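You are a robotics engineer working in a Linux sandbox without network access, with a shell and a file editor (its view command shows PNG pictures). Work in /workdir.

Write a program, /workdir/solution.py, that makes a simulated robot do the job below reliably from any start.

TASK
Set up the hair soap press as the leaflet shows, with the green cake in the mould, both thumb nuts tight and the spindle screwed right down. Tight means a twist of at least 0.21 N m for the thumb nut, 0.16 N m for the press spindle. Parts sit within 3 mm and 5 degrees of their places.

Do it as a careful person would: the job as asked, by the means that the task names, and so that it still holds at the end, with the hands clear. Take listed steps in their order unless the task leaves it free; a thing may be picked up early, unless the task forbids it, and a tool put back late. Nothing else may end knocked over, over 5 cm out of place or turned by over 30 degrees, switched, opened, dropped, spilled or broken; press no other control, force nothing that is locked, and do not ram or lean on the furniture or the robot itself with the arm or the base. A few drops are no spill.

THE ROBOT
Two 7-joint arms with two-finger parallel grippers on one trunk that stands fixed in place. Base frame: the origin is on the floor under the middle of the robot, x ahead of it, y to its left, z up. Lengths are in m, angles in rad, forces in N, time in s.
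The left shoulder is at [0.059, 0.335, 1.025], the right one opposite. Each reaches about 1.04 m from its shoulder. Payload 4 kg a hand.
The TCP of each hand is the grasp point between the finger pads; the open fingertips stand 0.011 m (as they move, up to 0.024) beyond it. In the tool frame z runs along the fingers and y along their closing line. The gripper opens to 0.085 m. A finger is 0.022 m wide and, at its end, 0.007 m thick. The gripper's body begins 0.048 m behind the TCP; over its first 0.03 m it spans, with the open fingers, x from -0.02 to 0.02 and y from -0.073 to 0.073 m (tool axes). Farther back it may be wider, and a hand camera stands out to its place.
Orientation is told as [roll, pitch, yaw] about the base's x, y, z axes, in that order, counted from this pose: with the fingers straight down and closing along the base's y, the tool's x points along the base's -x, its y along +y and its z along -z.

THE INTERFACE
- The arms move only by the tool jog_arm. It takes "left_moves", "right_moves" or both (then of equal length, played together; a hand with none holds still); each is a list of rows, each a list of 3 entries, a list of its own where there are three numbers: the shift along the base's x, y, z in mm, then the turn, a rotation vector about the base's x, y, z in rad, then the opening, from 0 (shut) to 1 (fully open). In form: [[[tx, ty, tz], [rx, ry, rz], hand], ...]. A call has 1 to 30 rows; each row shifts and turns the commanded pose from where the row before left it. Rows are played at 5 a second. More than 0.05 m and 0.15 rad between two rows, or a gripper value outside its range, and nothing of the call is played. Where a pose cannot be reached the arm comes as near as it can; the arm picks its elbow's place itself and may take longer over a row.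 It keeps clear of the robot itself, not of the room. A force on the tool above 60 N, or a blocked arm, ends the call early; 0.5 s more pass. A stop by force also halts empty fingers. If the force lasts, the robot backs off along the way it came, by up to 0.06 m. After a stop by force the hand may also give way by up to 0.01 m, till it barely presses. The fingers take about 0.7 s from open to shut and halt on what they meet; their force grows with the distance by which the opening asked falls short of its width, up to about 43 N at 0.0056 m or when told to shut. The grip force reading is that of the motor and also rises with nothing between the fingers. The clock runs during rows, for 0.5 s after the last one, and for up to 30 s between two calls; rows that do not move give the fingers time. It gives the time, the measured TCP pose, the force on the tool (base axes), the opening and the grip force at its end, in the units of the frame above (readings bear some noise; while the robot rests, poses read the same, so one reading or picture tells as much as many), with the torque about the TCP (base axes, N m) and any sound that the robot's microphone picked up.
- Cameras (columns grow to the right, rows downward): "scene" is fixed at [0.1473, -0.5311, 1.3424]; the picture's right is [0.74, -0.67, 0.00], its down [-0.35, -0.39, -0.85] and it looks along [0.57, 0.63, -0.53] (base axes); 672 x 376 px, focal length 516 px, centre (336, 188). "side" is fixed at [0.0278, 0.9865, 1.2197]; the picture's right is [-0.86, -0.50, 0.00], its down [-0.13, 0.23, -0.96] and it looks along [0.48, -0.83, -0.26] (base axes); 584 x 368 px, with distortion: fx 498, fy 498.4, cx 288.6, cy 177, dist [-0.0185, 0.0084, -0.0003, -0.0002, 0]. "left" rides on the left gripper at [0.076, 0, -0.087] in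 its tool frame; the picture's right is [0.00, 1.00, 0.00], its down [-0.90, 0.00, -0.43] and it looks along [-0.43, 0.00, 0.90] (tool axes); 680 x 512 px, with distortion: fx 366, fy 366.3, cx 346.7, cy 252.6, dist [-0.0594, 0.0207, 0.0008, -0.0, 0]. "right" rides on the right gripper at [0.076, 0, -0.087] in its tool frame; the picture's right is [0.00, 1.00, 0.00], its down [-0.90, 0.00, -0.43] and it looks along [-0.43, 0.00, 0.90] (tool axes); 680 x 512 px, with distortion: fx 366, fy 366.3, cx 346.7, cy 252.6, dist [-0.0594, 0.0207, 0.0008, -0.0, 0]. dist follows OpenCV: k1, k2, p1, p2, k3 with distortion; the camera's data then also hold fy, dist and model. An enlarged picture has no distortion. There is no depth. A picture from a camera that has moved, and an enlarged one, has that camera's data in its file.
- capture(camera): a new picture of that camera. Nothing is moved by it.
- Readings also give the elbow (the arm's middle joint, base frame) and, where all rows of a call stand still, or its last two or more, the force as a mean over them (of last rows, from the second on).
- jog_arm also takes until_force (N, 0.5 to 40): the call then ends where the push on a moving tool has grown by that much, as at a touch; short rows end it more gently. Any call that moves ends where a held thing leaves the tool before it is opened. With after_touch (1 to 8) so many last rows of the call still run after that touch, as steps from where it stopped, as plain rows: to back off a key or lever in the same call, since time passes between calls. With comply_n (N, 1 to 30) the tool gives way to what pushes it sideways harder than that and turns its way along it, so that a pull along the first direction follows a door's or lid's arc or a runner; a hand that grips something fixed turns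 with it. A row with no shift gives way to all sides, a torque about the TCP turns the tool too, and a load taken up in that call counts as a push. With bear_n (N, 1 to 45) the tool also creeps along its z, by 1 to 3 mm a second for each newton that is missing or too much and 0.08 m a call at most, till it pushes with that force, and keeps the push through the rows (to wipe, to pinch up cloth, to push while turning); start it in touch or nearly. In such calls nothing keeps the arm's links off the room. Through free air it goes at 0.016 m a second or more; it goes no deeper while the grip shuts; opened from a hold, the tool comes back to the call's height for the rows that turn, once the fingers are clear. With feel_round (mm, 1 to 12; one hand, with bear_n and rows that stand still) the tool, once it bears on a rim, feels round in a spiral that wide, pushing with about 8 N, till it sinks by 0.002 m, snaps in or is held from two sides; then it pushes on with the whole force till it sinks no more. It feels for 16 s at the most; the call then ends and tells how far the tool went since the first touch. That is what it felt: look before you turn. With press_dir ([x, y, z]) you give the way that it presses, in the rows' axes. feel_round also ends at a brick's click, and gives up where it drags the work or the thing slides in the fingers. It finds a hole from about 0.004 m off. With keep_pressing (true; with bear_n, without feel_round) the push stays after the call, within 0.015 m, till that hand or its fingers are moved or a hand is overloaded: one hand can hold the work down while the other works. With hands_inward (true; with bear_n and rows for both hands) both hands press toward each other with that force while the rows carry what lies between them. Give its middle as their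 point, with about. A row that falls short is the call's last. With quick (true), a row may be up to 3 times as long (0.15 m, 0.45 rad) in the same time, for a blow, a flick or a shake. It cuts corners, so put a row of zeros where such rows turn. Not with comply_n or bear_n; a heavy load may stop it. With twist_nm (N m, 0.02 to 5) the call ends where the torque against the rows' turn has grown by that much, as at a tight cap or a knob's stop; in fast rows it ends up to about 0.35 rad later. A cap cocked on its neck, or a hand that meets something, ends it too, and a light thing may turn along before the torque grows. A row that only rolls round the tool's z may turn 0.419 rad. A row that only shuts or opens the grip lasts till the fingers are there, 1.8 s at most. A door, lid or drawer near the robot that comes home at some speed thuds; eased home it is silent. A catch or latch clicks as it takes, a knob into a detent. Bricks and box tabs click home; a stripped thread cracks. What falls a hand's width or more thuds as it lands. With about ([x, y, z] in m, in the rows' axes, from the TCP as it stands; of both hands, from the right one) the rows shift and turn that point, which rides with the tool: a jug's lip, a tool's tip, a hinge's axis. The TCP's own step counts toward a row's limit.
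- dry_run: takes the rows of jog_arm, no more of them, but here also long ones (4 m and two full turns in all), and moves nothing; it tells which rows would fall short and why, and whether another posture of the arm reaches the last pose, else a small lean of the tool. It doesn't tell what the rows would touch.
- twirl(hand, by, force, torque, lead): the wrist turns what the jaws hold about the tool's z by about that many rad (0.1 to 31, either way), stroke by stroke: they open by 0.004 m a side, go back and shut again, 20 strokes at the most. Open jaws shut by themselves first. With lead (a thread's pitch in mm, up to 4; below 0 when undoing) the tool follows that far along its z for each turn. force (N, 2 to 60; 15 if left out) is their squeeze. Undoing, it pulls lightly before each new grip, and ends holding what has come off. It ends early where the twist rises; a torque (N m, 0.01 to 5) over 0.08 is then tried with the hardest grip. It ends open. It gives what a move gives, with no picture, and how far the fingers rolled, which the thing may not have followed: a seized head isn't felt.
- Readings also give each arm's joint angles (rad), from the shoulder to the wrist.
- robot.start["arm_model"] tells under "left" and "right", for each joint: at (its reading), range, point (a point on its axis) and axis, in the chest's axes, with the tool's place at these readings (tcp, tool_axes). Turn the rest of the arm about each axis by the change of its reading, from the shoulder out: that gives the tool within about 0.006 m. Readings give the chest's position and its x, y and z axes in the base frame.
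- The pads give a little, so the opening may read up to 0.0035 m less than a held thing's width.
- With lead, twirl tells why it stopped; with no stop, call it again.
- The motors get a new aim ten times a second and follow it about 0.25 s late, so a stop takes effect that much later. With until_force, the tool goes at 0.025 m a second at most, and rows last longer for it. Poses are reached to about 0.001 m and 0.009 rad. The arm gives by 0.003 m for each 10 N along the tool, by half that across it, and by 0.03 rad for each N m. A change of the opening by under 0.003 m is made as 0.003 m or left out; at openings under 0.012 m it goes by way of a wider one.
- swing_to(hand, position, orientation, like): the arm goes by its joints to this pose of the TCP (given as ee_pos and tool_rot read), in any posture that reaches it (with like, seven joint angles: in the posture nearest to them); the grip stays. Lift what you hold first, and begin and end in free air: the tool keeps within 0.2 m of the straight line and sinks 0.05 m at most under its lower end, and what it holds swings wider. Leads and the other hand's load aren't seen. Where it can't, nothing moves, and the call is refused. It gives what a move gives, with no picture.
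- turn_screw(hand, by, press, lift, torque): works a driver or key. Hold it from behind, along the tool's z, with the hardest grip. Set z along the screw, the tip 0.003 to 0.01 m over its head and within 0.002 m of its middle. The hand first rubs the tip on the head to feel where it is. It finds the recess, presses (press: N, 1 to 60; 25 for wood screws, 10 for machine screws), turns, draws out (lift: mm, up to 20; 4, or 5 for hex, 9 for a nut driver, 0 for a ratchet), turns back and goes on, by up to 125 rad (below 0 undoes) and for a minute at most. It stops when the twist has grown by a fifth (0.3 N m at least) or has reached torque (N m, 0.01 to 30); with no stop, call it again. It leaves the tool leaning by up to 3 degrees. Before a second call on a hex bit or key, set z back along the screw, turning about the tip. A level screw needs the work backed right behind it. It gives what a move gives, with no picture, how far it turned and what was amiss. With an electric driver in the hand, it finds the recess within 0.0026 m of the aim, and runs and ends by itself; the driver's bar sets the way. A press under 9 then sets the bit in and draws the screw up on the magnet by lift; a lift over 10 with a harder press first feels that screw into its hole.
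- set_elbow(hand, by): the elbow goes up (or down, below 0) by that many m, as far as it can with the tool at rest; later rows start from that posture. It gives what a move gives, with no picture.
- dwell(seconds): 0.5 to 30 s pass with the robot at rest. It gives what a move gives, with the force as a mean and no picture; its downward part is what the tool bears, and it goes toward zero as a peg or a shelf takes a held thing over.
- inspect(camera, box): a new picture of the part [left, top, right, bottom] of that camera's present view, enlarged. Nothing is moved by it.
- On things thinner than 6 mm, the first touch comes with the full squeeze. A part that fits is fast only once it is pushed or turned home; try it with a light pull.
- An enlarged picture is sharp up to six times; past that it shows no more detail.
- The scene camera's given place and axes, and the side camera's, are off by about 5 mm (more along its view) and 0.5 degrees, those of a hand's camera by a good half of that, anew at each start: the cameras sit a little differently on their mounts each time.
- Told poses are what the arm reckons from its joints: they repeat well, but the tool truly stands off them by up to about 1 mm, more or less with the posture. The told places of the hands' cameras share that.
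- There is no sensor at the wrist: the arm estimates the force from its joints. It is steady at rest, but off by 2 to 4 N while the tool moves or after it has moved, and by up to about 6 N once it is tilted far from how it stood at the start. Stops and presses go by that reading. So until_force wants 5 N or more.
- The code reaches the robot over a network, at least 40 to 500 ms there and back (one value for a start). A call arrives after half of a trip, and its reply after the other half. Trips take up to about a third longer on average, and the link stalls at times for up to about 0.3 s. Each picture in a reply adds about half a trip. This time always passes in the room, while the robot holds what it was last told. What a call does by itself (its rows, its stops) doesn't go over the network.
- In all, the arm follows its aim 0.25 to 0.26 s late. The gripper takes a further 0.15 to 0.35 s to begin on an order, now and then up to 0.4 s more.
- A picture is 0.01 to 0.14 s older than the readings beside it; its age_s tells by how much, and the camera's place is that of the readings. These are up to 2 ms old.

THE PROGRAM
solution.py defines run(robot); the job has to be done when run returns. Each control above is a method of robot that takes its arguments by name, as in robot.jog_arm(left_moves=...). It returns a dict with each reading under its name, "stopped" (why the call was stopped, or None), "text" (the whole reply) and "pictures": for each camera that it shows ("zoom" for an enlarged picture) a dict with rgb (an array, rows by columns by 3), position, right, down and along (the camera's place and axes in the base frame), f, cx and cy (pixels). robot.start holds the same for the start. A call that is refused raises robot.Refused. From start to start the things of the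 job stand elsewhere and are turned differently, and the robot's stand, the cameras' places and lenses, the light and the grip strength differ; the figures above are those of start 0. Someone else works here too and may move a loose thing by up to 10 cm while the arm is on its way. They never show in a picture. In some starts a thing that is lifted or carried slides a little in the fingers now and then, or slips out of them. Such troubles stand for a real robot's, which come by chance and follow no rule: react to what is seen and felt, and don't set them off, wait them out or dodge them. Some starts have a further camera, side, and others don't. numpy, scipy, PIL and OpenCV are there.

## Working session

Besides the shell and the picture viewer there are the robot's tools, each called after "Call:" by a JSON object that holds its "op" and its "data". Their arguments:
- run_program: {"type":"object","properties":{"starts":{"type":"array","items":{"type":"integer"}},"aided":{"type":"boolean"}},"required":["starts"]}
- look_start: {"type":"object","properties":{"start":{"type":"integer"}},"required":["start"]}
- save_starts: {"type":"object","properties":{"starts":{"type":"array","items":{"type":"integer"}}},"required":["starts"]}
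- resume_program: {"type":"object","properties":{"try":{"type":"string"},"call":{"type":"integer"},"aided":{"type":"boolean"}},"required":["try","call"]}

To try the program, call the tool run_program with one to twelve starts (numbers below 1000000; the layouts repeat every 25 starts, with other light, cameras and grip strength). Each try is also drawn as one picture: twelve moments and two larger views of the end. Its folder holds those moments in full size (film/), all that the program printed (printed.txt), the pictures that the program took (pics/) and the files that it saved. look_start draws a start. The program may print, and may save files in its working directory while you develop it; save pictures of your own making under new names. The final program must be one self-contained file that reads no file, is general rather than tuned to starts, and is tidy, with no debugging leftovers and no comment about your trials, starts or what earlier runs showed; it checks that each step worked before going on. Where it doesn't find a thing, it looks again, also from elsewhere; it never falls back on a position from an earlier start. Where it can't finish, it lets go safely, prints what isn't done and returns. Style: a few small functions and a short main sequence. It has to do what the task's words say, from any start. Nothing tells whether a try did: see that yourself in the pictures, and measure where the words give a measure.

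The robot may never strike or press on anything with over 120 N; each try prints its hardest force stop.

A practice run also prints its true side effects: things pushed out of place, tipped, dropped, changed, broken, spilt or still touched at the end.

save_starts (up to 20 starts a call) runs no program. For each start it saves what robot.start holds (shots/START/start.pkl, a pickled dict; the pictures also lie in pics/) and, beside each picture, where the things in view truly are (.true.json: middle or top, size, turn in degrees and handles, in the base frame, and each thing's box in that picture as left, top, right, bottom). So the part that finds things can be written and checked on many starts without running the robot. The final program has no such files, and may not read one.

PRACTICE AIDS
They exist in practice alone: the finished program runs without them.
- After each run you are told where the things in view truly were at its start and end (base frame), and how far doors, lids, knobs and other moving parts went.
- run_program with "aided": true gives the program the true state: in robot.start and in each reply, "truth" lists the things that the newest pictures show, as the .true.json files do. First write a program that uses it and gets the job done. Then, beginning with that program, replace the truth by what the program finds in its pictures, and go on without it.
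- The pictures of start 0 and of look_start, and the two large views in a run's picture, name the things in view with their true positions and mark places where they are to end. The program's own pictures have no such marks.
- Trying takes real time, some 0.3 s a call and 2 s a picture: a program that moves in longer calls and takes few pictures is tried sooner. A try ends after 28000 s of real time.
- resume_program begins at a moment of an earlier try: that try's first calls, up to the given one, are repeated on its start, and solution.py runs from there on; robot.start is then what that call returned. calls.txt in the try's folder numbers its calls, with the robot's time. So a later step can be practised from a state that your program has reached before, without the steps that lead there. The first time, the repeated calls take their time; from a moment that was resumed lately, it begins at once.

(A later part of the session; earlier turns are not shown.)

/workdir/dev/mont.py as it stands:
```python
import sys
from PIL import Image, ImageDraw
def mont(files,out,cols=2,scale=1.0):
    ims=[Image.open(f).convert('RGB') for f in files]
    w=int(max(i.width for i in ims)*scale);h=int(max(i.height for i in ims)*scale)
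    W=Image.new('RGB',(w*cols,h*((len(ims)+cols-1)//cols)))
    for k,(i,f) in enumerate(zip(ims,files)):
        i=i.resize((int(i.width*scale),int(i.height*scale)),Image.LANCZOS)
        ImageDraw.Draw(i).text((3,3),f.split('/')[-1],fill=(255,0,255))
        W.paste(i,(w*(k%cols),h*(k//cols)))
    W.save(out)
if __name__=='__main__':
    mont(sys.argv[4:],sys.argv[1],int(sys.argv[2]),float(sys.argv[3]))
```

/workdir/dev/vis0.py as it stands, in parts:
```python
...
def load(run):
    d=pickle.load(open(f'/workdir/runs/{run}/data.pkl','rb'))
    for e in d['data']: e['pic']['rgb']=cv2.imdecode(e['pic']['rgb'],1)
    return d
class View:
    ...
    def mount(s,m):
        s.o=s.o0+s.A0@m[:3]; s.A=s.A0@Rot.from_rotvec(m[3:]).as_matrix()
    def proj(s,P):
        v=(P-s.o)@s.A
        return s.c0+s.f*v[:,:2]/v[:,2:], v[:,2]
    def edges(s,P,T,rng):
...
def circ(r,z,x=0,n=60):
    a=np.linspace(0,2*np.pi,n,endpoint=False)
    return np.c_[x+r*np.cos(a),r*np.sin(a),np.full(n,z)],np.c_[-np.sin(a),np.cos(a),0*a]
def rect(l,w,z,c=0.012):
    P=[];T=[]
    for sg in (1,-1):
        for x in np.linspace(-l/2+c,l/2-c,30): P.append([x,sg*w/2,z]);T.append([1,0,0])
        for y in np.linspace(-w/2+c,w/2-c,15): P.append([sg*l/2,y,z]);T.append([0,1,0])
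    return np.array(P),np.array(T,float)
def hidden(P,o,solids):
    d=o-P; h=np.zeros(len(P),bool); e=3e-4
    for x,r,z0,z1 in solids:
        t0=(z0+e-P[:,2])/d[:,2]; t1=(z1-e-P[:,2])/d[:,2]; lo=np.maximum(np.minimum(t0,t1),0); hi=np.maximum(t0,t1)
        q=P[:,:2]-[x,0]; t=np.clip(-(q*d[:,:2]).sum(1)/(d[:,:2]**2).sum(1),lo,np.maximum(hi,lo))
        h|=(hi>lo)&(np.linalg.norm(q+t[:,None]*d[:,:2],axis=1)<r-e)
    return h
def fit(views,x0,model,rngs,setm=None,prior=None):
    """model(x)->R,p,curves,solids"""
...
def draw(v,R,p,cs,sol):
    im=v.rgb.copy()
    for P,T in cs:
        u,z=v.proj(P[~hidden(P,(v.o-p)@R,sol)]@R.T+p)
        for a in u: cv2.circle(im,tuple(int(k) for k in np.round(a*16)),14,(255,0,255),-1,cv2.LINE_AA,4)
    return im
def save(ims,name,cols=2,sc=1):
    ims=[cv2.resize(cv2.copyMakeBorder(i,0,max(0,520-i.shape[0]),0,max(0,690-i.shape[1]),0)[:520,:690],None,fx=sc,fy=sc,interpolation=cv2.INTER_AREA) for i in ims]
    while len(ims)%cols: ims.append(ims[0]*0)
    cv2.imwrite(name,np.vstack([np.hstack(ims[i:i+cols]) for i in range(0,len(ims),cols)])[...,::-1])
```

Call:
{"op": "run_program", "data": {"starts": [1,3,4,5,6,9,11,12], "aided": true}}

```text
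start 1: the program ran to its end; ended at 118 s after 117 calls; force stops 0; side effects: none; picture: runs/008_start1/film.png
truly, at the start (base frame, m): press base middle [0.714, -0.029, 0.808], turned -86.0 degrees; flower die middle [0.711, 0.232, 0.761], turned -114.0 degrees; mould ring middle [0.709, 0.126, 0.776], turned -86.0 degrees; soap cake middle [0.616, 0.121, 0.765], turned 166.0 degrees; press piston middle [0.554, 0.222, 0.767], turned 16.0 degrees; press bridge middle [0.59, -0.037, 0.761], turned -86.0 degrees; thumb nut middle [0.542, -0.108, 0.761], turned -41.0 degrees; thumb nut middle [0.572, -0.219, 0.761], turned -169.0 degrees; press spindle middle [0.692, -0.184, 0.769], turned 76.0 degrees; shampoo bar middle [0.638, -0.34, 0.755], turned -94.0 degrees
truly, at the end (base frame, m): press base middle [0.714, -0.029, 0.808], turned -86.0 degrees; flower die middle [0.711, 0.232, 0.761], turned -114.0 degrees; mould ring middle [0.709, 0.126, 0.776], turned -86.0 degrees; soap cake middle [0.616, 0.121, 0.765], turned 166.0 degrees; press piston middle [0.554, 0.222, 0.767], turned 16.0 degrees; press bridge middle [0.59, -0.037, 0.761], turned -86.0 degrees; thumb nut middle [0.542, -0.108, 0.761], turned -41.0 degrees; thumb nut middle [0.572, -0.219, 0.761], turned -169.0 degrees; press spindle middle [0.692, -0.184, 0.769], turned 76.0 degrees; parts stand middle [0.746, -0.207, 0.766], turned -86.0 degrees; work board middle [0.779, -0.024, 0.749], turned -86.0 degrees; shampoo bar middle [0.638, -0.34, 0.755], turned -94.0 degrees; hair oil carton middle [0.758, -0.335, 0.756], turned -94.0 degrees; green mailer left inner wall middle [0.658, -0.451, 0.746], turned to 0.0 degrees (shut 90.0, open 0.0); leaflet middle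 [0.943, -0.014, 0.887], turned -86.0 degrees
truly, parts that move: green mailer left inner wall turns from 90 (shut) to 0 (open) degrees: 0 at the start, 0 to 0 on the way, 0 at the end; green mailer left wall top turns from 90 (shut) to 0 (open) degrees: 0 at the start, 0 to 0 on the way, 0 at the end; green mailer left front ear turns from 90 (shut) to 0 (open) degrees: -0 at the start, -0 to -0 on the way, -0 at the end; green mailer left outer wall turns from 90 (shut) to 0 (open) degrees: -0 at the start, -0 to -0 on the way, -0 at the end
36

start 3: the program ran to its end; ended at 157 s after 117 calls; force stops 0; side effects: none; picture: runs/008_start3/film.png
truly, at the start (base frame, m): press base middle [0.706, 0.02, 0.808], turned -91.0 degrees; flower die middle [0.565, 0.211, 0.763], turned 158.0 degrees; mould ring middle [0.713, 0.175, 0.776], turned -91.0 degrees; soap cake middle [0.647, 0.216, 0.765], turned -2.0 degrees; press piston middle [0.751, 0.276, 0.769], turned -109.0 degrees; press bridge middle [0.548, 0.016, 0.761], turned -85.0 degrees; thumb nut middle [0.539, -0.137, 0.761], turned 124.0 degrees; thumb nut middle [0.657, -0.187, 0.761], turned 72.0 degrees; press spindle middle [0.747, -0.258, 0.759], turned -75.0 degrees; shampoo bar middle [0.638, -0.29, 0.755], turned -94.0 degrees; parts stand middle [0.724, -0.16, 0.766], turned -91.0 degrees; green mailer left inner wall middle [0.658, -0.401, 0.746], turned to 0.0 degrees (shut 90.0, open 0.0); hair oil carton middle [0.758, -0.291, 0.756], turned -84.0 degrees; green mailer left wall top middle [0.658, -0.435, 0.746], turned to 0.0 degrees (shut 90.0, open 0.0); green mailer left front ear middle [0.572, -0.48, 0.746], turned to -0.0 degrees (shut 90.0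, open 0.0); green mailer left outer wall middle [0.658, -0.47, 0.746], turned to -0.0 degrees (shut 90.0, open 0.0)
truly, at the end (base frame, m): press base middle [0.706, 0.02, 0.808], turned -91.0 degrees; flower die middle [0.565, 0.211, 0.763], turned 158.0 degrees; mould ring middle [0.713, 0.175, 0.776], turned -91.0 degrees; soap cake middle [0.647, 0.216, 0.765], turned -2.0 degrees; press piston middle [0.751, 0.276, 0.769], turned -109.0 degrees; press bridge middle [0.548, 0.016, 0.761], turned -85.0 degrees; thumb nut middle [0.539, -0.137, 0.761], turned 124.0 degrees; thumb nut middle [0.657, -0.187, 0.761], turned 72.0 degrees; press spindle middle [0.747, -0.258, 0.759], turned -75.0 degrees; parts stand middle [0.724, -0.16, 0.766], turned -91.0 degrees; work board middle [0.771, 0.019, 0.749], turned -91.0 degrees; shampoo bar middle [0.638, -0.29, 0.755], turned -94.0 degrees; hair oil carton middle [0.758, -0.291, 0.756], turned -84.0 degrees
truly, parts that move: green mailer left inner wall turns from 90 (shut) to 0 (open) degrees: 0 at the start, 0 to 0 on the way, 0 at the end; green mailer left wall top turns from 90 (shut) to 0 (open) degrees: 0 at the start, 0 to 0 on the way, 0 at the end; green mailer left front ear turns from 90 (shut) to 0 (open) degrees: -0 at the start, -0 to -0 on the way, -0 at the end; green mailer left outer wall turns from 90 (shut) to 0 (open) degrees: -0 at the start, -0 to -0 on the way, -0 at the end; green mailer front wall turns from 90 (shut) to 0 (open) degrees: 0 at the start, 0 to 0 on the way, 0 at the end; green mailer left back ear turns from 90 (shut) to 0 (open) degrees: 0 at the start, 0 to 0 on the way, 0 at the end
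36

start 4: the program ran to its end; ended at 137 s after 117 calls; force stops 0; side effects: none; picture: runs/008_start4/film.png
truly, at the start (base frame, m): press base middle [0.718, 0.137, 0.808], turned -89.0 degrees; flower die middle [0.543, 0.358, 0.763], turned 19.0 degrees; mould ring middle [0.72, 0.292, 0.776], turned -89.0 degrees; soap cake middle [0.654, 0.39, 0.764], turned -166.0 degrees; press piston middle [0.743, 0.399, 0.767], turned -88.0 degrees; press bridge middle [0.594, 0.134, 0.761], turned -89.0 degrees; thumb nut middle [0.606, -0.006, 0.761], turned -52.0 degrees; thumb nut middle [0.667, -0.053, 0.761], turned -148.0 degrees; press spindle middle [0.737, -0.111, 0.775], turned -22.0 degrees; shampoo bar middle [0.638, -0.19, 0.755], turned -94.0 degrees; parts stand middle [0.742, -0.043, 0.766], turned -89.0 degrees; green mailer left inner wall middle [0.658, -0.301, 0.746], turned to 0.0 degrees (shut 90.0, open 0.0); hair oil carton middle [0.758, -0.185, 0.756], turned -94.0 degrees; green mailer left front ear middle [0.571, -0.38, 0.746], turned to -0.0 degrees (shut 90.0, open 0.0); green mailer left wall top middle [0.658, -0.335, 0.746], turned to 0.0 degrees (shut 90.0, open 0.0)
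truly, at the end (base frame, m): press base middle [0.718, 0.137, 0.808], turned -89.0 degrees; flower die middle [0.543, 0.358, 0.763], turned 19.0 degrees; mould ring middle [0.72, 0.292, 0.776], turned -89.0 degrees; soap cake middle [0.654, 0.39, 0.764], turned -166.0 degrees; press piston middle [0.743, 0.399, 0.767], turned -88.0 degrees; press bridge middle [0.594, 0.134, 0.761], turned -89.0 degrees; thumb nut middle [0.606, -0.006, 0.761], turned -52.0 degrees; thumb nut middle [0.667, -0.053, 0.761], turned -148.0 degrees; press spindle middle [0.737, -0.111, 0.775], turned -22.0 degrees; parts stand middle [0.742, -0.043, 0.766], turned -89.0 degrees; work board middle [0.783, 0.138, 0.749], turned -89.0 degrees; shampoo bar middle [0.638, -0.19, 0.755], turned -94.0 degrees; hair oil carton middle [0.758, -0.185, 0.756], turned -94.0 degrees; leaflet middle [0.947, 0.141, 0.887], turned -89.0 degrees
truly, parts that move: green mailer left inner wall turns from 90 (shut) to 0 (open) degrees: 0 at the start, 0 to 0 on the way, 0 at the end; green mailer left front ear turns from 90 (shut) to 0 (open) degrees: -0 at the start, -0 to -0 on the way, -0 at the end; green mailer left wall top turns from 90 (shut) to 0 (open) degrees: 0 at the start, 0 to 0 on the way, 0 at the end; green mailer left outer wall turns from 90 (shut) to 0 (open) degrees: -0 at the start, -0 to -0 on the way, -0 at the end; green mailer front wall turns from 90 (shut) to 0 (open) degrees: 0 at the start, 0 to 0 on the way, 0 at the end; green mailer left back ear turns from 90 (shut) to 0 (open) degrees: 0 at the start, 0 to 0 on the way, 0 at the end
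36

start 5: the program ran to its end; ended at 166 s after 117 calls; force stops 0; side effects: none; picture: runs/008_start5/film.png
truly, at the start (base frame, m): press base middle [0.707, 0.088, 0.808], turned -88.0 degrees; flower die middle [0.567, 0.228, 0.763], turned -5.0 degrees; mould ring middle [0.706, 0.243, 0.776], turned -88.0 degrees; soap cake middle [0.558, 0.299, 0.765], turned -176.0 degrees; press piston middle [0.762, 0.348, 0.768], turned 39.0 degrees; press bridge middle [0.529, 0.033, 0.761], turned -96.0 degrees; thumb nut middle [0.667, -0.094, 0.761], turned 55.0 degrees; thumb nut middle [0.63, -0.153, 0.761], turned -20.0 degrees; press spindle middle [0.754, -0.161, 0.775], turned -46.0 degrees; shampoo bar middle [0.638, -0.24, 0.755], turned -94.0 degrees; work board middle [0.772, 0.09, 0.749], turned -88.0 degrees
truly, at the end (base frame, m): press base middle [0.707, 0.088, 0.808], turned -88.0 degrees; flower die middle [0.567, 0.228, 0.763], turned -5.0 degrees; mould ring middle [0.706, 0.243, 0.776], turned -88.0 degrees; soap cake middle [0.558, 0.299, 0.765], turned -176.0 degrees; press piston middle [0.762, 0.348, 0.768], turned 39.0 degrees; press bridge middle [0.529, 0.033, 0.761], turned -96.0 degrees; thumb nut middle [0.667, -0.094, 0.761], turned 55.0 degrees; thumb nut middle [0.63, -0.153, 0.761], turned -20.0 degrees; press spindle middle [0.754, -0.161, 0.775], turned -46.0 degrees; parts stand middle [0.734, -0.091, 0.766], turned -88.0 degrees; shampoo bar middle [0.638, -0.24, 0.755], turned -94.0 degrees; work board middle [0.772, 0.09, 0.749], turned -88.0 degrees; hair oil carton middle [0.758, -0.235, 0.756], turned -94.0 degrees; green mailer left inner wall middle [0.658, -0.351, 0.746],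 turned to 0.0 degrees (shut 90.0, open 0.0)
truly, parts that move: green mailer left inner wall turns from 90 (shut) to 0 (open) degrees: 0 at the start, 0 to 0 on the way, 0 at the end; green mailer left front ear turns from 90 (shut) to 0 (open) degrees: -0 at the start, -0 to -0 on the way, -0 at the end; green mailer left wall top turns from 90 (shut) to 0 (open) degrees: 0 at the start, 0 to 0 on the way, 0 at the end; green mailer left outer wall turns from 90 (shut) to 0 (open) degrees: -0 at the start, -0 to -0 on the way, -0 at the end; green mailer front wall turns from 90 (shut) to 0 (open) degrees: 0 at the start, 0 to 0 on the way, 0 at the end; green mailer left back ear turns from 90 (shut) to 0 (open) degrees: 0 at the start, 0 to 0 on the way, 0 at the end
36

start 6: the program ran to its end; ended at 131 s after 117 calls; force stops 0; side effects: none; picture: runs/008_start6/film.png
truly, at the start (base frame, m): press base middle [0.708, -0.027, 0.808], turned -90.0 degrees; flower die middle [0.571, 0.17, 0.763], turned -38.0 degrees; mould ring middle [0.712, 0.128, 0.776], turned -90.0 degrees; soap cake middle [0.647, 0.188, 0.765], turned -90.0 degrees; press piston middle [0.718, 0.215, 0.77], turned -143.0 degrees; press bridge middle [0.551, -0.018, 0.761], turned 89.0 degrees; thumb nut middle [0.589, -0.138, 0.761], turned -174.0 degrees; thumb nut middle [0.546, -0.263, 0.761], turned 68.0 degrees; press spindle middle [0.665, -0.197, 0.768], turned -31.0 degrees; shampoo bar middle [0.638, -0.34, 0.755], turned -94.0 degrees; parts stand middle [0.728, -0.207, 0.766], turned -90.0 degrees; work board middle [0.773, -0.027, 0.749], turned -90.0 degrees; green mailer left inner wall middle [0.658, -0.451, 0.746], turned to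 0.0 degrees (shut 90.0, open 0.0); hair oil carton middle [0.758, -0.335, 0.756], turned -94.0 degrees; green mailer left front ear middle [0.572, -0.53, 0.746], turned to -0.0 degrees (shut 90.0, open 0.0); green mailer left wall top middle [0.658, -0.485, 0.746], turned to 0.0 degrees (shut 90.0, open 0.0)
truly, at the end (base frame, m): press base middle [0.708, -0.027, 0.808], turned -90.0 degrees; flower die middle [0.571, 0.17, 0.763], turned -38.0 degrees; mould ring middle [0.712, 0.128, 0.776], turned -90.0 degrees; soap cake middle [0.647, 0.188, 0.765], turned -90.0 degrees; press piston middle [0.718, 0.215, 0.77], turned -143.0 degrees; press bridge middle [0.551, -0.018, 0.761], turned 89.0 degrees; thumb nut middle [0.589, -0.138, 0.761], turned -174.0 degrees; thumb nut middle [0.546, -0.263, 0.761], turned 68.0 degrees; press spindle middle [0.665, -0.197, 0.768], turned -31.0 degrees; parts stand middle [0.728, -0.207, 0.766], turned -90.0 degrees; work board middle [0.773, -0.027, 0.749], turned -90.0 degrees; shampoo bar middle [0.638, -0.34, 0.755], turned -94.0 degrees; hair oil carton middle [0.758, -0.335, 0.756], turned -94.0 degrees
truly, parts that move: green mailer left inner wall turns from 90 (shut) to 0 (open) degrees: 0 at the start, 0 to 0 on the way, 0 at the end; green mailer left front ear turns from 90 (shut) to 0 (open) degrees: -0 at the start, -0 to -0 on the way, -0 at the end; green mailer left wall top turns from 90 (shut) to 0 (open) degrees: 0 at the start, 0 to 0 on the way, 0 at the end; green mailer left outer wall turns from 90 (shut) to 0 (open) degrees: -0 at the start, -0 to -0 on the way, -0 at the end
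36

start 9: the program ran to its end; ended at 126 s after 117 calls; force stops 0; side effects: none; picture: runs/008_start9/film.png
truly, at the start (base frame, m): press base middle [0.73, 0.088, 0.808], turned -87.0 degrees; flower die middle [0.61, 0.181, 0.763], turned 171.0 degrees; mould ring middle [0.581, 0.282, 0.773], turned 60.0 degrees; soap cake middle [0.687, 0.284, 0.761], turned 141.0 degrees; press piston middle [0.769, 0.287, 0.766], turned -26.0 degrees; press bridge middle [0.593, 0.019, 0.761], turned -90.0 degrees; thumb nut middle [0.655, -0.104, 0.761], turned 116.0 degrees; thumb nut middle [0.592, -0.136, 0.761], turned 101.0 degrees; press spindle middle [0.812, -0.199, 0.775], turned 53.0 degrees; shampoo bar middle [0.638, -0.29, 0.755], turned -94.0 degrees
truly, at the end (base frame, m): press base middle [0.73, 0.088, 0.808], turned -87.0 degrees; flower die middle [0.61, 0.181, 0.763], turned 171.0 degrees; mould ring middle [0.581, 0.282, 0.773], turned 60.0 degrees; soap cake middle [0.687, 0.284, 0.761], turned 141.0 degrees; press piston middle [0.769, 0.287, 0.766], turned -26.0 degrees; press bridge middle [0.593, 0.019, 0.761], turned -90.0 degrees; thumb nut middle [0.655, -0.104, 0.761], turned 116.0 degrees; thumb nut middle [0.592, -0.136, 0.761], turned 101.0 degrees; press spindle middle [0.812, -0.199, 0.775], turned 53.0 degrees; parts stand middle [0.738, -0.16, 0.766], turned -90.0 degrees; work board middle [0.783, 0.02, 0.749], turned -90.0 degrees; shampoo bar middle [0.638, -0.29, 0.755], turned -94.0 degrees; hair oil carton middle [0.758, -0.285, 0.756], turned -94.0 degrees; green mailer left inner wall middle [0.658, -0.401, 0.746], turned to 0.0 degrees (shut 90.0, open 0.0); leaflet middle [0.947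, 0.02, 0.887], turned -90.0 degrees
truly, parts that move: green mailer left inner wall turns from 90 (shut) to 0 (open) degrees: 0 at the start, 0 to 0 on the way, 0 at the end; green mailer left front ear turns from 90 (shut) to 0 (open) degrees: -0 at the start, -0 to -0 on the way, -0 at the end; green mailer left wall top turns from 90 (shut) to 0 (open) degrees: 0 at the start, 0 to 0 on the way, 0 at the end; green mailer left outer wall turns from 90 (shut) to 0 (open) degrees: -0 at the start, -0 to -0 on the way, -0 at the end; green mailer front wall turns from 90 (shut) to 0 (open) degrees: 0 at the start, 0 to 0 on the way, 0 at the end; green mailer left back ear turns from 90 (shut) to 0 (open) degrees: 0 at the start, 0 to 0 on the way, 0 at the end
36

start 11: the program ran to its end; ended at 127 s after 117 calls; force stops 0; side effects: none; picture: runs/008_start11/film.png
truly, at the start (base frame, m): press base middle [0.732, 0.044, 0.808], turned -92.0 degrees; flower die middle [0.596, 0.216, 0.763], turned 3.0 degrees; mould ring middle [0.743, 0.198, 0.776], turned -92.0 degrees; soap cake middle [0.743, 0.271, 0.765], turned -72.0 degrees; press piston middle [0.596, 0.287, 0.77], turned -8.0 degrees; press bridge middle [0.541, 0.003, 0.761], turned -94.0 degrees; thumb nut middle [0.594, -0.095, 0.761], turned -65.0 degrees; thumb nut middle [0.676, -0.175, 0.761], turned -32.0 degrees; press spindle middle [0.769, -0.25, 0.759], turned -94.0 degrees; shampoo bar middle [0.638, -0.29, 0.755], turned -94.0 degrees; parts stand middle [0.746, -0.137, 0.766], turned -92.0 degrees
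truly, at the end (base frame, m): press base middle [0.732, 0.044, 0.808], turned -92.0 degrees; flower die middle [0.596, 0.216, 0.763], turned 3.0 degrees; mould ring middle [0.743, 0.198, 0.776], turned -92.0 degrees; soap cake middle [0.743, 0.271, 0.765], turned -72.0 degrees; press piston middle [0.596, 0.287, 0.77], turned -8.0 degrees; press bridge middle [0.541, 0.003, 0.761], turned -94.0 degrees; thumb nut middle [0.594, -0.095, 0.761], turned -65.0 degrees; thumb nut middle [0.676, -0.175, 0.761], turned -32.0 degrees; press spindle middle [0.769, -0.25, 0.759], turned -94.0 degrees; parts stand middle [0.746, -0.137, 0.766], turned -92.0 degrees; shampoo bar middle [0.638, -0.29, 0.755], turned -94.0 degrees; work board middle [0.797, 0.041, 0.749], turned -92.0 degrees; hair oil carton middle [0.758, -0.291, 0.756], turned -90.0 degrees; green mailer left inner wall middle [0.658, -0.401, 0.746], turned to 0.0 degrees (shut 90.0, open 0.0)
truly, parts that move: green mailer left inner wall turns from 90 (shut) to 0 (open) degrees: 0 at the start, 0 to 0 on the way, 0 at the end; green mailer left front ear turns from 90 (shut) to 0 (open) degrees: -0 at the start, -0 to -0 on the way, -0 at the end; green mailer left wall top turns from 90 (shut) to 0 (open) degrees: 0 at the start, 0 to 0 on the way, 0 at the end; green mailer left outer wall turns from 90 (shut) to 0 (open) degrees: -0 at the start, -0 to -0 on the way, -0 at the end; green mailer front wall turns from 90 (shut) to 0 (open) degrees: 0 at the start, 0 to 0 on the way, 0 at the end; green mailer left back ear turns from 90 (shut) to 0 (open) degrees: 0 at the start, 0 to 0 on the way, 0 at the end
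36

start 12: the program ran to its end; ended at 161 s after 117 calls; force stops 0; side effects: none; picture: runs/008_start12/film.png
truly, at the start (base frame, m): press base middle [0.735, -0.097, 0.808], turned -14.0 degrees; flower die middle [0.566, 0.174, 0.763], turned -117.0 degrees; mould ring middle [0.797, 0.166, 0.776], turned -9.0 degrees; soap cake middle [0.701, 0.194, 0.761], turned 86.0 degrees; press piston middle [0.632, 0.065, 0.77], turned -103.0 degrees; press bridge middle [0.595, -0.074, 0.761], turned -88.0 degrees; thumb nut middle [0.616, -0.223, 0.761], turned -136.0 degrees; thumb nut middle [0.562, -0.241, 0.761], turned 138.0 degrees; press spindle middle [0.746, -0.249, 0.788], turned -88.0 degrees; shampoo bar middle [0.638, -0.39, 0.755], turned -94.0 degrees; parts stand middle [0.746, -0.249, 0.766], turned -88.0 degrees; hair oil carton middle [0.758, -0.385, 0.756], turned -94.0 degrees; green mailer left inner wall middle [0.658, -0.501, 0.746], turned to 0.0 degrees (shut 90.0, open 0.0)
truly, at the end (base frame, m): press base middle [0.735, -0.097, 0.808], turned -14.0 degrees; flower die middle [0.566, 0.174, 0.763], turned -117.0 degrees; mould ring middle [0.797, 0.166, 0.776], turned -9.0 degrees; soap cake middle [0.701, 0.194, 0.761], turned 86.0 degrees; press piston middle [0.632, 0.065, 0.77], turned -103.0 degrees; press bridge middle [0.595, -0.074, 0.761], turned -88.0 degrees; thumb nut middle [0.616, -0.223, 0.761], turned -136.0 degrees; thumb nut middle [0.562, -0.241, 0.761], turned 138.0 degrees; press spindle middle [0.746, -0.249, 0.788], turned -88.0 degrees; parts stand middle [0.746, -0.249, 0.766], turned -88.0 degrees; work board middle [0.785, -0.068, 0.749], turned -88.0 degrees; shampoo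 bar middle [0.638, -0.39, 0.755], turned -94.0 degrees; hair oil carton middle [0.758, -0.385, 0.756], turned -94.0 degrees; green mailer left inner wall middle [0.658, -0.501, 0.746], turned to 0.0 degrees (shut 90.0, open 0.0); leaflet middle [0.949, -0.063, 0.887], turned -88.0 degrees
truly, parts that move: green mailer left inner wall turns from 90 (shut) to 0 (open) degrees: 0 at the start, 0 to 0 on the way, 0 at the end; green mailer left front ear turns from 90 (shut) to 0 (open) degrees: -0 at the start, -0 to -0 on the way, -0 at the end; green mailer left wall top turns from 90 (shut) to 0 (open) degrees: 0 at the start, 0 to 0 on the way, 0 at the end; green mailer left outer wall turns from 90 (shut) to 0 (open) degrees: -0 at the start, -0 to -0 on the way, -0 at the end
36
```

```bash
cd /workdir
cat > dev/fing.py <<'EOF'
from vis0 import *
def seg(a,b,n=20):
    a,b=np.array(a,float),np.array(b,float)
    return a+np.linspace(0,1,n)[:,None]*(b-a),np.tile((b-a)/np.linalg.norm(b-a),(n,1))
def fingers(d):
    yi,y1,y2,xs,zt,zr,zt2=d; cs=[]
    for s in (1,-1):
        cs+=[seg([xs,s*y1,zr+.002],[xs,s*y1,zt-.006]),seg([xs,s*y2,zr+.002],[xs,s*y2,zt-.006]),seg([xs,s*(y1+.001),zr],[xs,s*(y2-.001),zr],10),
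             seg([-.005,s*yi,zt],[.005,s*yi,zt],10),seg([-xs,s*yi,-.012],[-xs,s*yi,zt-.006]),seg([xs,s*(y1+.001),zt2],[xs,s*(y2-.001),zt2],10)]
    return cs
D0=np.array([.0425,.0438,.0485,.011,.011,-.0265,.009])
def bmodel(x):
    cs=[rect(.1834,.1094,.014),circ(.0309,.014)]+[circ(.008,.086,s*.07,24) for s in (1,-1)]
    return Rot.from_rotvec([0,0,x[3]]).as_matrix(),x[:3],cs,[(s*.07,r,0,z) for s in (1,-1) for r,z in ((.008,.086),(.004,.108))]
if __name__=='__main__':
  ims=[];out=[]
  for s in (1,3,4,5,6,9,11,12):
    d=load(f'008_start{s}'); tb=[t for t in d['truth'] if t['name']=='press base'][0]
    for side in ('left','right'):
        V=[View(e) for e in d['data'] if e['tag']=='base' and e['side']==side]
        def setm(x):
            for v in V: v.mount(x[4:10])
        x=np.r_[tb['centre'][:2],.754,np.radians(tb['yaw']),np.zeros(6)]
        x,r=fit(V,x,bmodel,(.008,.006,.004,.003,.002,.001,.001),setm); m=x[4:10]
        sh=np.array([(fit([v],x[:4],bmodel,(.002,.001))[0]-x[:4])*1000 for v in V])
        F=[View(e) for e in d['data'] if e['tag']=='finger' and e['side']==side]; e=F[0].e
        for v in F: v.mount(m)
        fm=lambda y:(e['R'],e['p']+e['R']@y[:3],fingers(D0),[])
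        y,r2=fit(F,np.zeros(3),fm,(.003,.002,.001))
        print(s,side,np.round((x[:3]-[*tb['centre'][:2],.754])*1000,1),np.round(m*1000,1),'%.2f'%np.median(abs(r)),np.round(abs(sh).max(0),1),'fing',np.round(y*1000,2),'%.2f'%np.median(abs(r2)))
        out.append(m)
        if len(ims)<2: ims+=[draw(v,*fm(y)) for v in F]
  save(ims,'/workdir/pics/a.png'); np.save('m.npy',out)
EOF
cd dev; python3 fing.py
```

```text
1 left [ 0.8  0.  -1. ] [ 2.9 -0.6  1.5 -5.5  3.2 -6.3] 0.17 [0.2 0.2 0.3 1.5] fing [ 1.9   0.08 -0.46] 0.13
1 right [ 0.1  2.5 -0.4] [-2.6 -2.5 -8.3 -0.5 -1.  -4.1] 0.20 [0.2 0.1 0.8 1.5] fing [ 2.17 -0.67 -0.91] 0.15
3 left [ 0.7  0.5 -1.5] [ 1.3 -3.9  0.5  1.1 -2.2 -2.8] 0.17 [0.1 0.1 0.3 1.4] fing [ 0.91 -0.08 -0.67] 0.15
3 right [ 2.1  0.8 -1.1] [ 0.4 -1.7  4.9 -6.  -1.3  1.9] 0.16 [0.1 0.  0.3 0.8] fing [1.9  0.03 0.91] 0.16
4 left [ 2.1 -0.3 -1.5] [ 0.1 -3.5  2.8 -1.6  1.4 10.2] 0.20 [0.6 0.3 0.7 0.6] fing [ 1.18 -1.36  1.11] 0.15
4 right [ 0.7  0.4 -1.3] [-0.6 -3.7 -5.9 -4.4 -2.2  3.1] 0.16 [0.2 0.1 0.4 0.6] fing [ 1.13 -1.35  0.04] 0.18
5 left [-0.  -0.1 -1.2] [  2.   -1.3  -2.2  -1.2  -0.5 -10. ] 0.17 [0.2 0.2 0.4 1.6] fing [ 0.82  0.92 -0.45] 0.15
5 right [-0.8 -0.5 -1.3] [ 0.7  1.   0.6 -2.4  1.3  0.6] 0.17 [0.2 0.1 0.5 1.6] fing [-0.27  0.15 -0.77] 0.14
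6 left [-0.1 -0.3 -1.3] [ 0.8 -2.1  1.  -1.6  3.9 -5.8] 0.17 [0.2 0.2 0.9 1.1] fing [ 0.74  0.37 -0.39] 0.15
6 right [-1.1 -0.4 -0.8] [-2.9  1.3  5.1 -1.2  5.6  6.4] 0.16 [0.3 0.3 0.6 1.7] fing [ 0.19 -0.12 -1.4 ] 0.14
9 left [-0.7 -2.  -1. ] [-1.2 -3.4  0.3  1.4 -8.1 -8.2] 0.19 [0.2 0.3 0.7 1.3] fing [ 2.05  0.81 -0.5 ] 0.14
9 right [ 0.4  0.2 -1.2] [-0.5  1.6 -0.7 -0.6 -3.6  1.7] 0.18 [0.3 0.1 0.4 0.7] fing [ 1.54 -0.1  -0.09] 0.15
11 left [ 1.3  0.  -1.6] [-1.3 -0.7  3.4 -4.3  3.4 -1.9] 0.18 [0.1 0.1 0.4 0.8] fing [ 1.44 -0.86  0.42] 0.13
11 right [ 1.6 -1.1 -2. ] [-1.6 -0.8  7.9 -8.   1.1 -2.8] 0.17 [0.3 0.2 0.7 1.5] fing [1.65 0.4  1.02] 0.16
12 left [ 0.8  2.  -0.9] [ 0.2  0.9  0.1 -2.8  1.7 -0.9] 0.17 [0.1 0.2 0.5 3.3] fing [ 1.22 -0.97 -0.63] 0.17
12 right [ 0.9  1.4 -1.3] [  2.9  -1.   -2.7  -1.1  -1.6 -10.7] 0.16 [0.4 0.2 0.3 3. ] fing [ 1.28  0.5  -0.34] 0.14
```

View /workdir/pics/a.png

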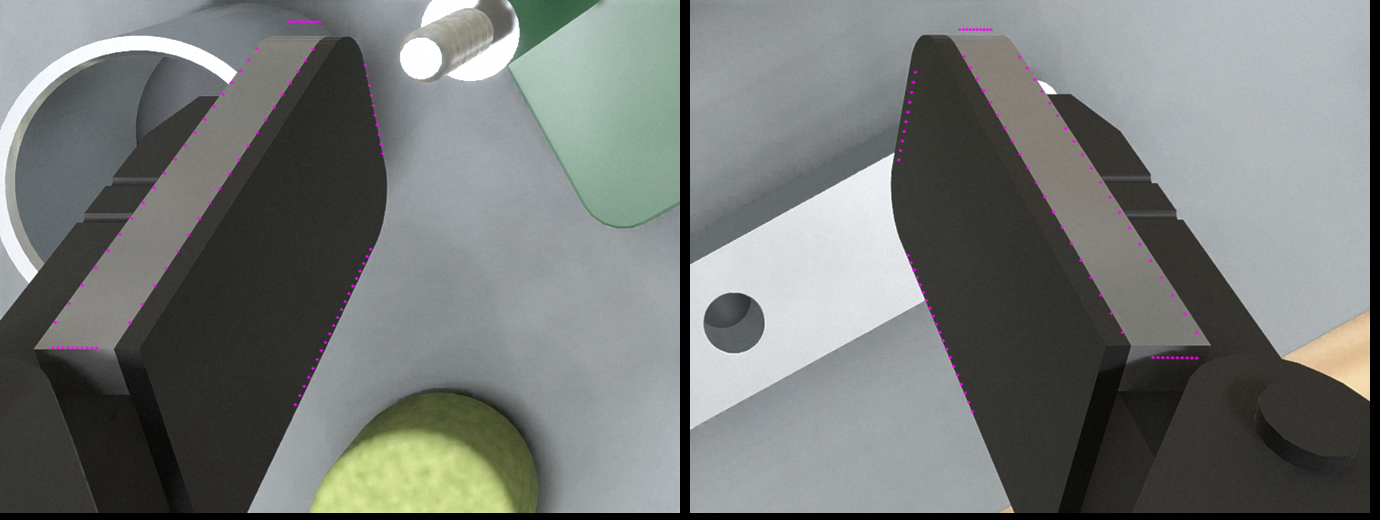

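```bash
cd /workdir; cat > dev/fing2.py <<'EOF'
from fing import *
ms=np.load('m.npy'); C=[]; k=0
for s in (1,3,4,5,6,9,11,12):
    d=load(f'008_start{s}'); tb=[t for t in d['truth'] if t['name']=='press base'][0]
    for side in ('left','right'):
        V=[View(e) for e in d['data'] if e['tag']=='base' and e['side']==side]
        F=[View(e) for e in d['data'] if e['tag']=='finger' and e['side']==side]
        for v in V: v.mount(ms[k])
        x=fit(V,np.r_[tb['centre'][:2],.754,np.radians(tb['yaw'])],bmodel,(.004,.002,.001))[0]
        C.append(dict(V=V,F=F,x=np.r_[x,ms[k]],t=np.r_[tb['centre'][:2],.754],n=(s,side))); k+=1
g=np.r_[.0425,.0440,.0487,.011,.011,-.0262,.0075, .1834,.1094,.0309,.014,.086,.108,.003]
def curves(g):
    b=[rect(g[7],g[8],.014),circ(g[9],g[10])]+[circ(r,z,s*.07,24) for s in (1,-1) for r,z in ((.008,g[11]),(g[13],g[12]))]
    f=fingers(g[:7]); return [[np.vstack([c[i] for c in cs]) for i in (0,1)] for cs in (b,f)]
sol=[(s*.07,r,0,z) for s in (1,-1) for r,z in ((.008,.086),(.004,.107))]
def world(c,x,cv):
    for v in c['V']+c['F']: v.mount(x[4:])
    R=Rot.from_rotvec([0,0,x[3]]).as_matrix(); e=c['F'][0].e
    return [(v,cv[0][0]@R.T+x[:3],cv[0][1]@R.T,~hidden(cv[0][0],(v.o-x[:3])@R,sol),1) for v in c['V']]+[(v,cv[1][0]@e['R'].T+e['p'],cv[1][1]@e['R'].T,True,3) for v in c['F']]
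for rng in (.003,.003,.002,.002,.0015,.0015,.001,.001,.001,.001):
    n=len(C)*10+len(g); H=np.eye(n)*1e2; b=np.zeros(n); cvs=[curves(g)]+[curves(g+1e-6*e) for e in np.eye(len(g))]; med=[]
    for i,c in enumerate(C):
        M=[]
        for v,P,T,vis,w in world(c,c['x'],cvs[0]):
            u,nn,ok=v.edges(P,T,rng/(1.5 if w>1 else 1)); M.append((u,nn,ok&vis))
        def res(x,cv):
            out=[]
            for (v,P,T,vis,w),(u,nn,ok) in zip(world(c,x,cv),M):
                a,z=v.proj(P[ok]); out.append(((a-u[ok])*nn[ok]).sum(1)*z/v.f*1000*w)
            return np.concatenate(out)
        r=res(c['x'],cvs[0]); J=np.array([(res(c['x']+1e-6*e,cvs[0])-r) for e in np.eye(10)]+[res(c['x'],cv)-r for cv in cvs[1:]]).T/1e-6
        w=1/(1+(r/(rng*300))**2); ix=np.r_[i*10:i*10+10,n-len(g):n]
        H[np.ix_(ix,ix)]+=J.T@(J*w[:,None]); b[ix]+=J.T@(r*w); nf=sum(m[2].sum() for m in M[-2:]); med.append((np.median(abs(r[:-nf])),np.median(abs(r[-nf:]))/3))
    j=n-len(g); H[j,j]+=1e10; b[j]+=1e10*(g[0]-.04255)
    dx=-np.linalg.solve(H,b); g=g+dx[-len(g):]
    for i,c in enumerate(C): c['x']=c['x']+dx[i*10:i*10+10]
print(np.round(g*1000,2),np.mean(med,0))
for c,m in zip(C,med):
    e=c['F'][0].e
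    def setm(x):
        for v in c['F']: v.mount(x)
    y,r=fit(c['F'],np.zeros(6),lambda y:(e['R'],e['p'],fingers(g[:7]),[]),(.005,.004,.003,.002,.001,.0005,.0003),setm,lambda y:y*[10,10,10,5,5,5])
    print(c['n'],np.round((c['x'][:3]-c['t'])*1000,1),np.round(c['x'][4:]*1000,1),np.round(m,2),np.round((y-c['x'][4:])*1000,1),'%.3f'%np.median(abs(r)))
print(np.mean([c['x'][4:] for c in C],0)*1000,np.std([c['x'][4:] for c in C],0)*1000,np.mean([c['x'][:3]-c['t'] for c in C],0)*1000)
EOF
cd dev; time python3 fing2.py
```

```text
[ 42.55  44.62  49.68  10.6   11.36 -25.4    9.01 182.87 109.21  30.94  12.62  84.65 107.68   2.97] [0.1672 0.0241]
(1, 'left') [ 0.5 -0.1 -0.3] [ 3.3  0.5  2.1 -2.7  2.5 -0. ] [0.16 0.02] [ 0.   0.2 -0.2  1.3  0.9  2.2] 0.016
(1, 'right') [0.2 2.2 0.3] [-1.7 -1.3 -7.2  2.5 -2.8 -5.1] [0.17 0.02] [-0.2 -0.2  0.1 -1.6  1.6 -0.1] 0.011
(3, 'left') [ 0.6  0.4 -0.2] [ 1.9 -3.9  0.6  1.4 -3.6  4. ] [0.14 0.05] [-11.5  17.2  -2.7 149.8  85.3  -9.1] 0.042
(3, 'right') [ 1.9  0.7 -0.3] [ 0.2 -0.6  5.5 -3.1 -0.9  0.8] [0.11 0.02] [-0.2  0.6 -1.   1.5  2.2  1.3] 0.006
(4, 'left') [ 1.8 -0.5 -0.2] [ 1.3 -2.7  2.3  0.4 -1.6  0.6] [0.23 0.03] [-0.3  1.1 -1.3  5.5  1.5 -1.5] 0.019
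(4, 'right') [ 1.   0.5 -0.1] [ 0.5 -3.4 -5.5 -2.5 -5.3 -7.4] [0.14 0.05] [-0.   0.3 -0.5  0.4  4.3  7.8] 0.008
(5, 'left') [ 0.1 -0.1  0.3] [ 1.3 -1.1 -2.3  0.2  1.4 -2.5] [0.14 0.01] [ 0.   0.  -0.   0.6 -0.4 -0.4] 0.011
(5, 'right') [-0.4 -0.1 -0. ] [ 0.5 -0.4  0.9 -4.8  2.   0.8] [0.25 0.03] [-0.2  0.4 -0.1  5.   1.2 -0.7] 0.006
(6, 'left') [ 0.1 -0.2  0. ] [ 0.4 -2.2  1.2 -0.9  4.7 -4.6] [0.17 0.02] [ 0.2  0.  -0.   0.5 -1.4  0.1] 0.009
(6, 'right') [-0.9 -0.  -0. ] [-3.3  0.1  5.8 -3.8  6.4 -1.1] [0.25 0.03] [ 0.3  0.4 -0.1  4.5 -2.9  0.4] 0.012
(9, 'left') [-0.9 -1.8 -0.2] [-1.8 -2.1  0.8  4.5 -6.2  0.3] [0.18 0.01] [-0.   0.1 -0.   1.2  0.2 -0.3] 0.008
(9, 'right') [ 0.2  0.2 -0.1] [-0.6  2.5 -0.4  2.1 -3.7 -0.9] [0.11 0.01] [ 0.   0.1 -0.1  0.8 -0.2 -0.3] 0.006
(11, 'left') [ 1.   0.  -0.4] [-0.4  0.1  3.5 -2.2  1.  -4.9] [0.14 0.02] [-0.1  0.  -0.3 -1.2  2.7  3.6] 0.008
(11, 'right') [ 1.3 -1.2 -0.8] [-1.9  0.5  7.8 -4.5  2.1 -0.3] [0.18 0.03] [-0.5  0.5 -0.7  1.6  0.1 -8. ] 0.015
(12, 'left') [ 0.7  1.8 -0.2] [ 1.2  1.   0.7 -2.6 -0.9 -5.6] [0.15 0.02] [-0.2  0.3 -0.   2.8  2.2  1.1] 0.010
(12, 'right') [ 1.   1.2 -0.1] [ 2.9 -0.1 -2.9  1.8 -0.8 -2. ] [0.16 0.01] [ 0.1 -0.2  0.  -2.1 -0.5  0.8] 0.010
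[ 0.2359 -0.8314  0.8139 -0.904  -0.3476 -1.7445] [1.7309 1.6684 3.8411 2.7192 3.3899 2.9429] [ 0.4961  0.1841 -0.1448]
real	0m9.445s
user	0m9.241s
sys	0m0.404s
```

```bash
cd /workdir
cd dev; python3 - <<'EOF'
from vis0 import *
ims=[]
for s,k in ((1,0),(1,3),(3,2),(4,1),(5,3),(6,1),(9,2),(11,3),(12,2)):
    d=load(f'008_start{s}'); ims.append(d['data'][k]['pic']['rgb'])
save(ims,'/workdir/pics/a.png',3,0.75)
ims=[]
for s in (1,3,5,6,9,11):
    d=load(f'008_start{s}'); ims+=[e['pic']['rgb'] for e in d['data'] if e['tag']=='press spindle']
save(ims,'/workdir/pics/b.png',4,0.5)
EOF
```

```text
(no output)
```

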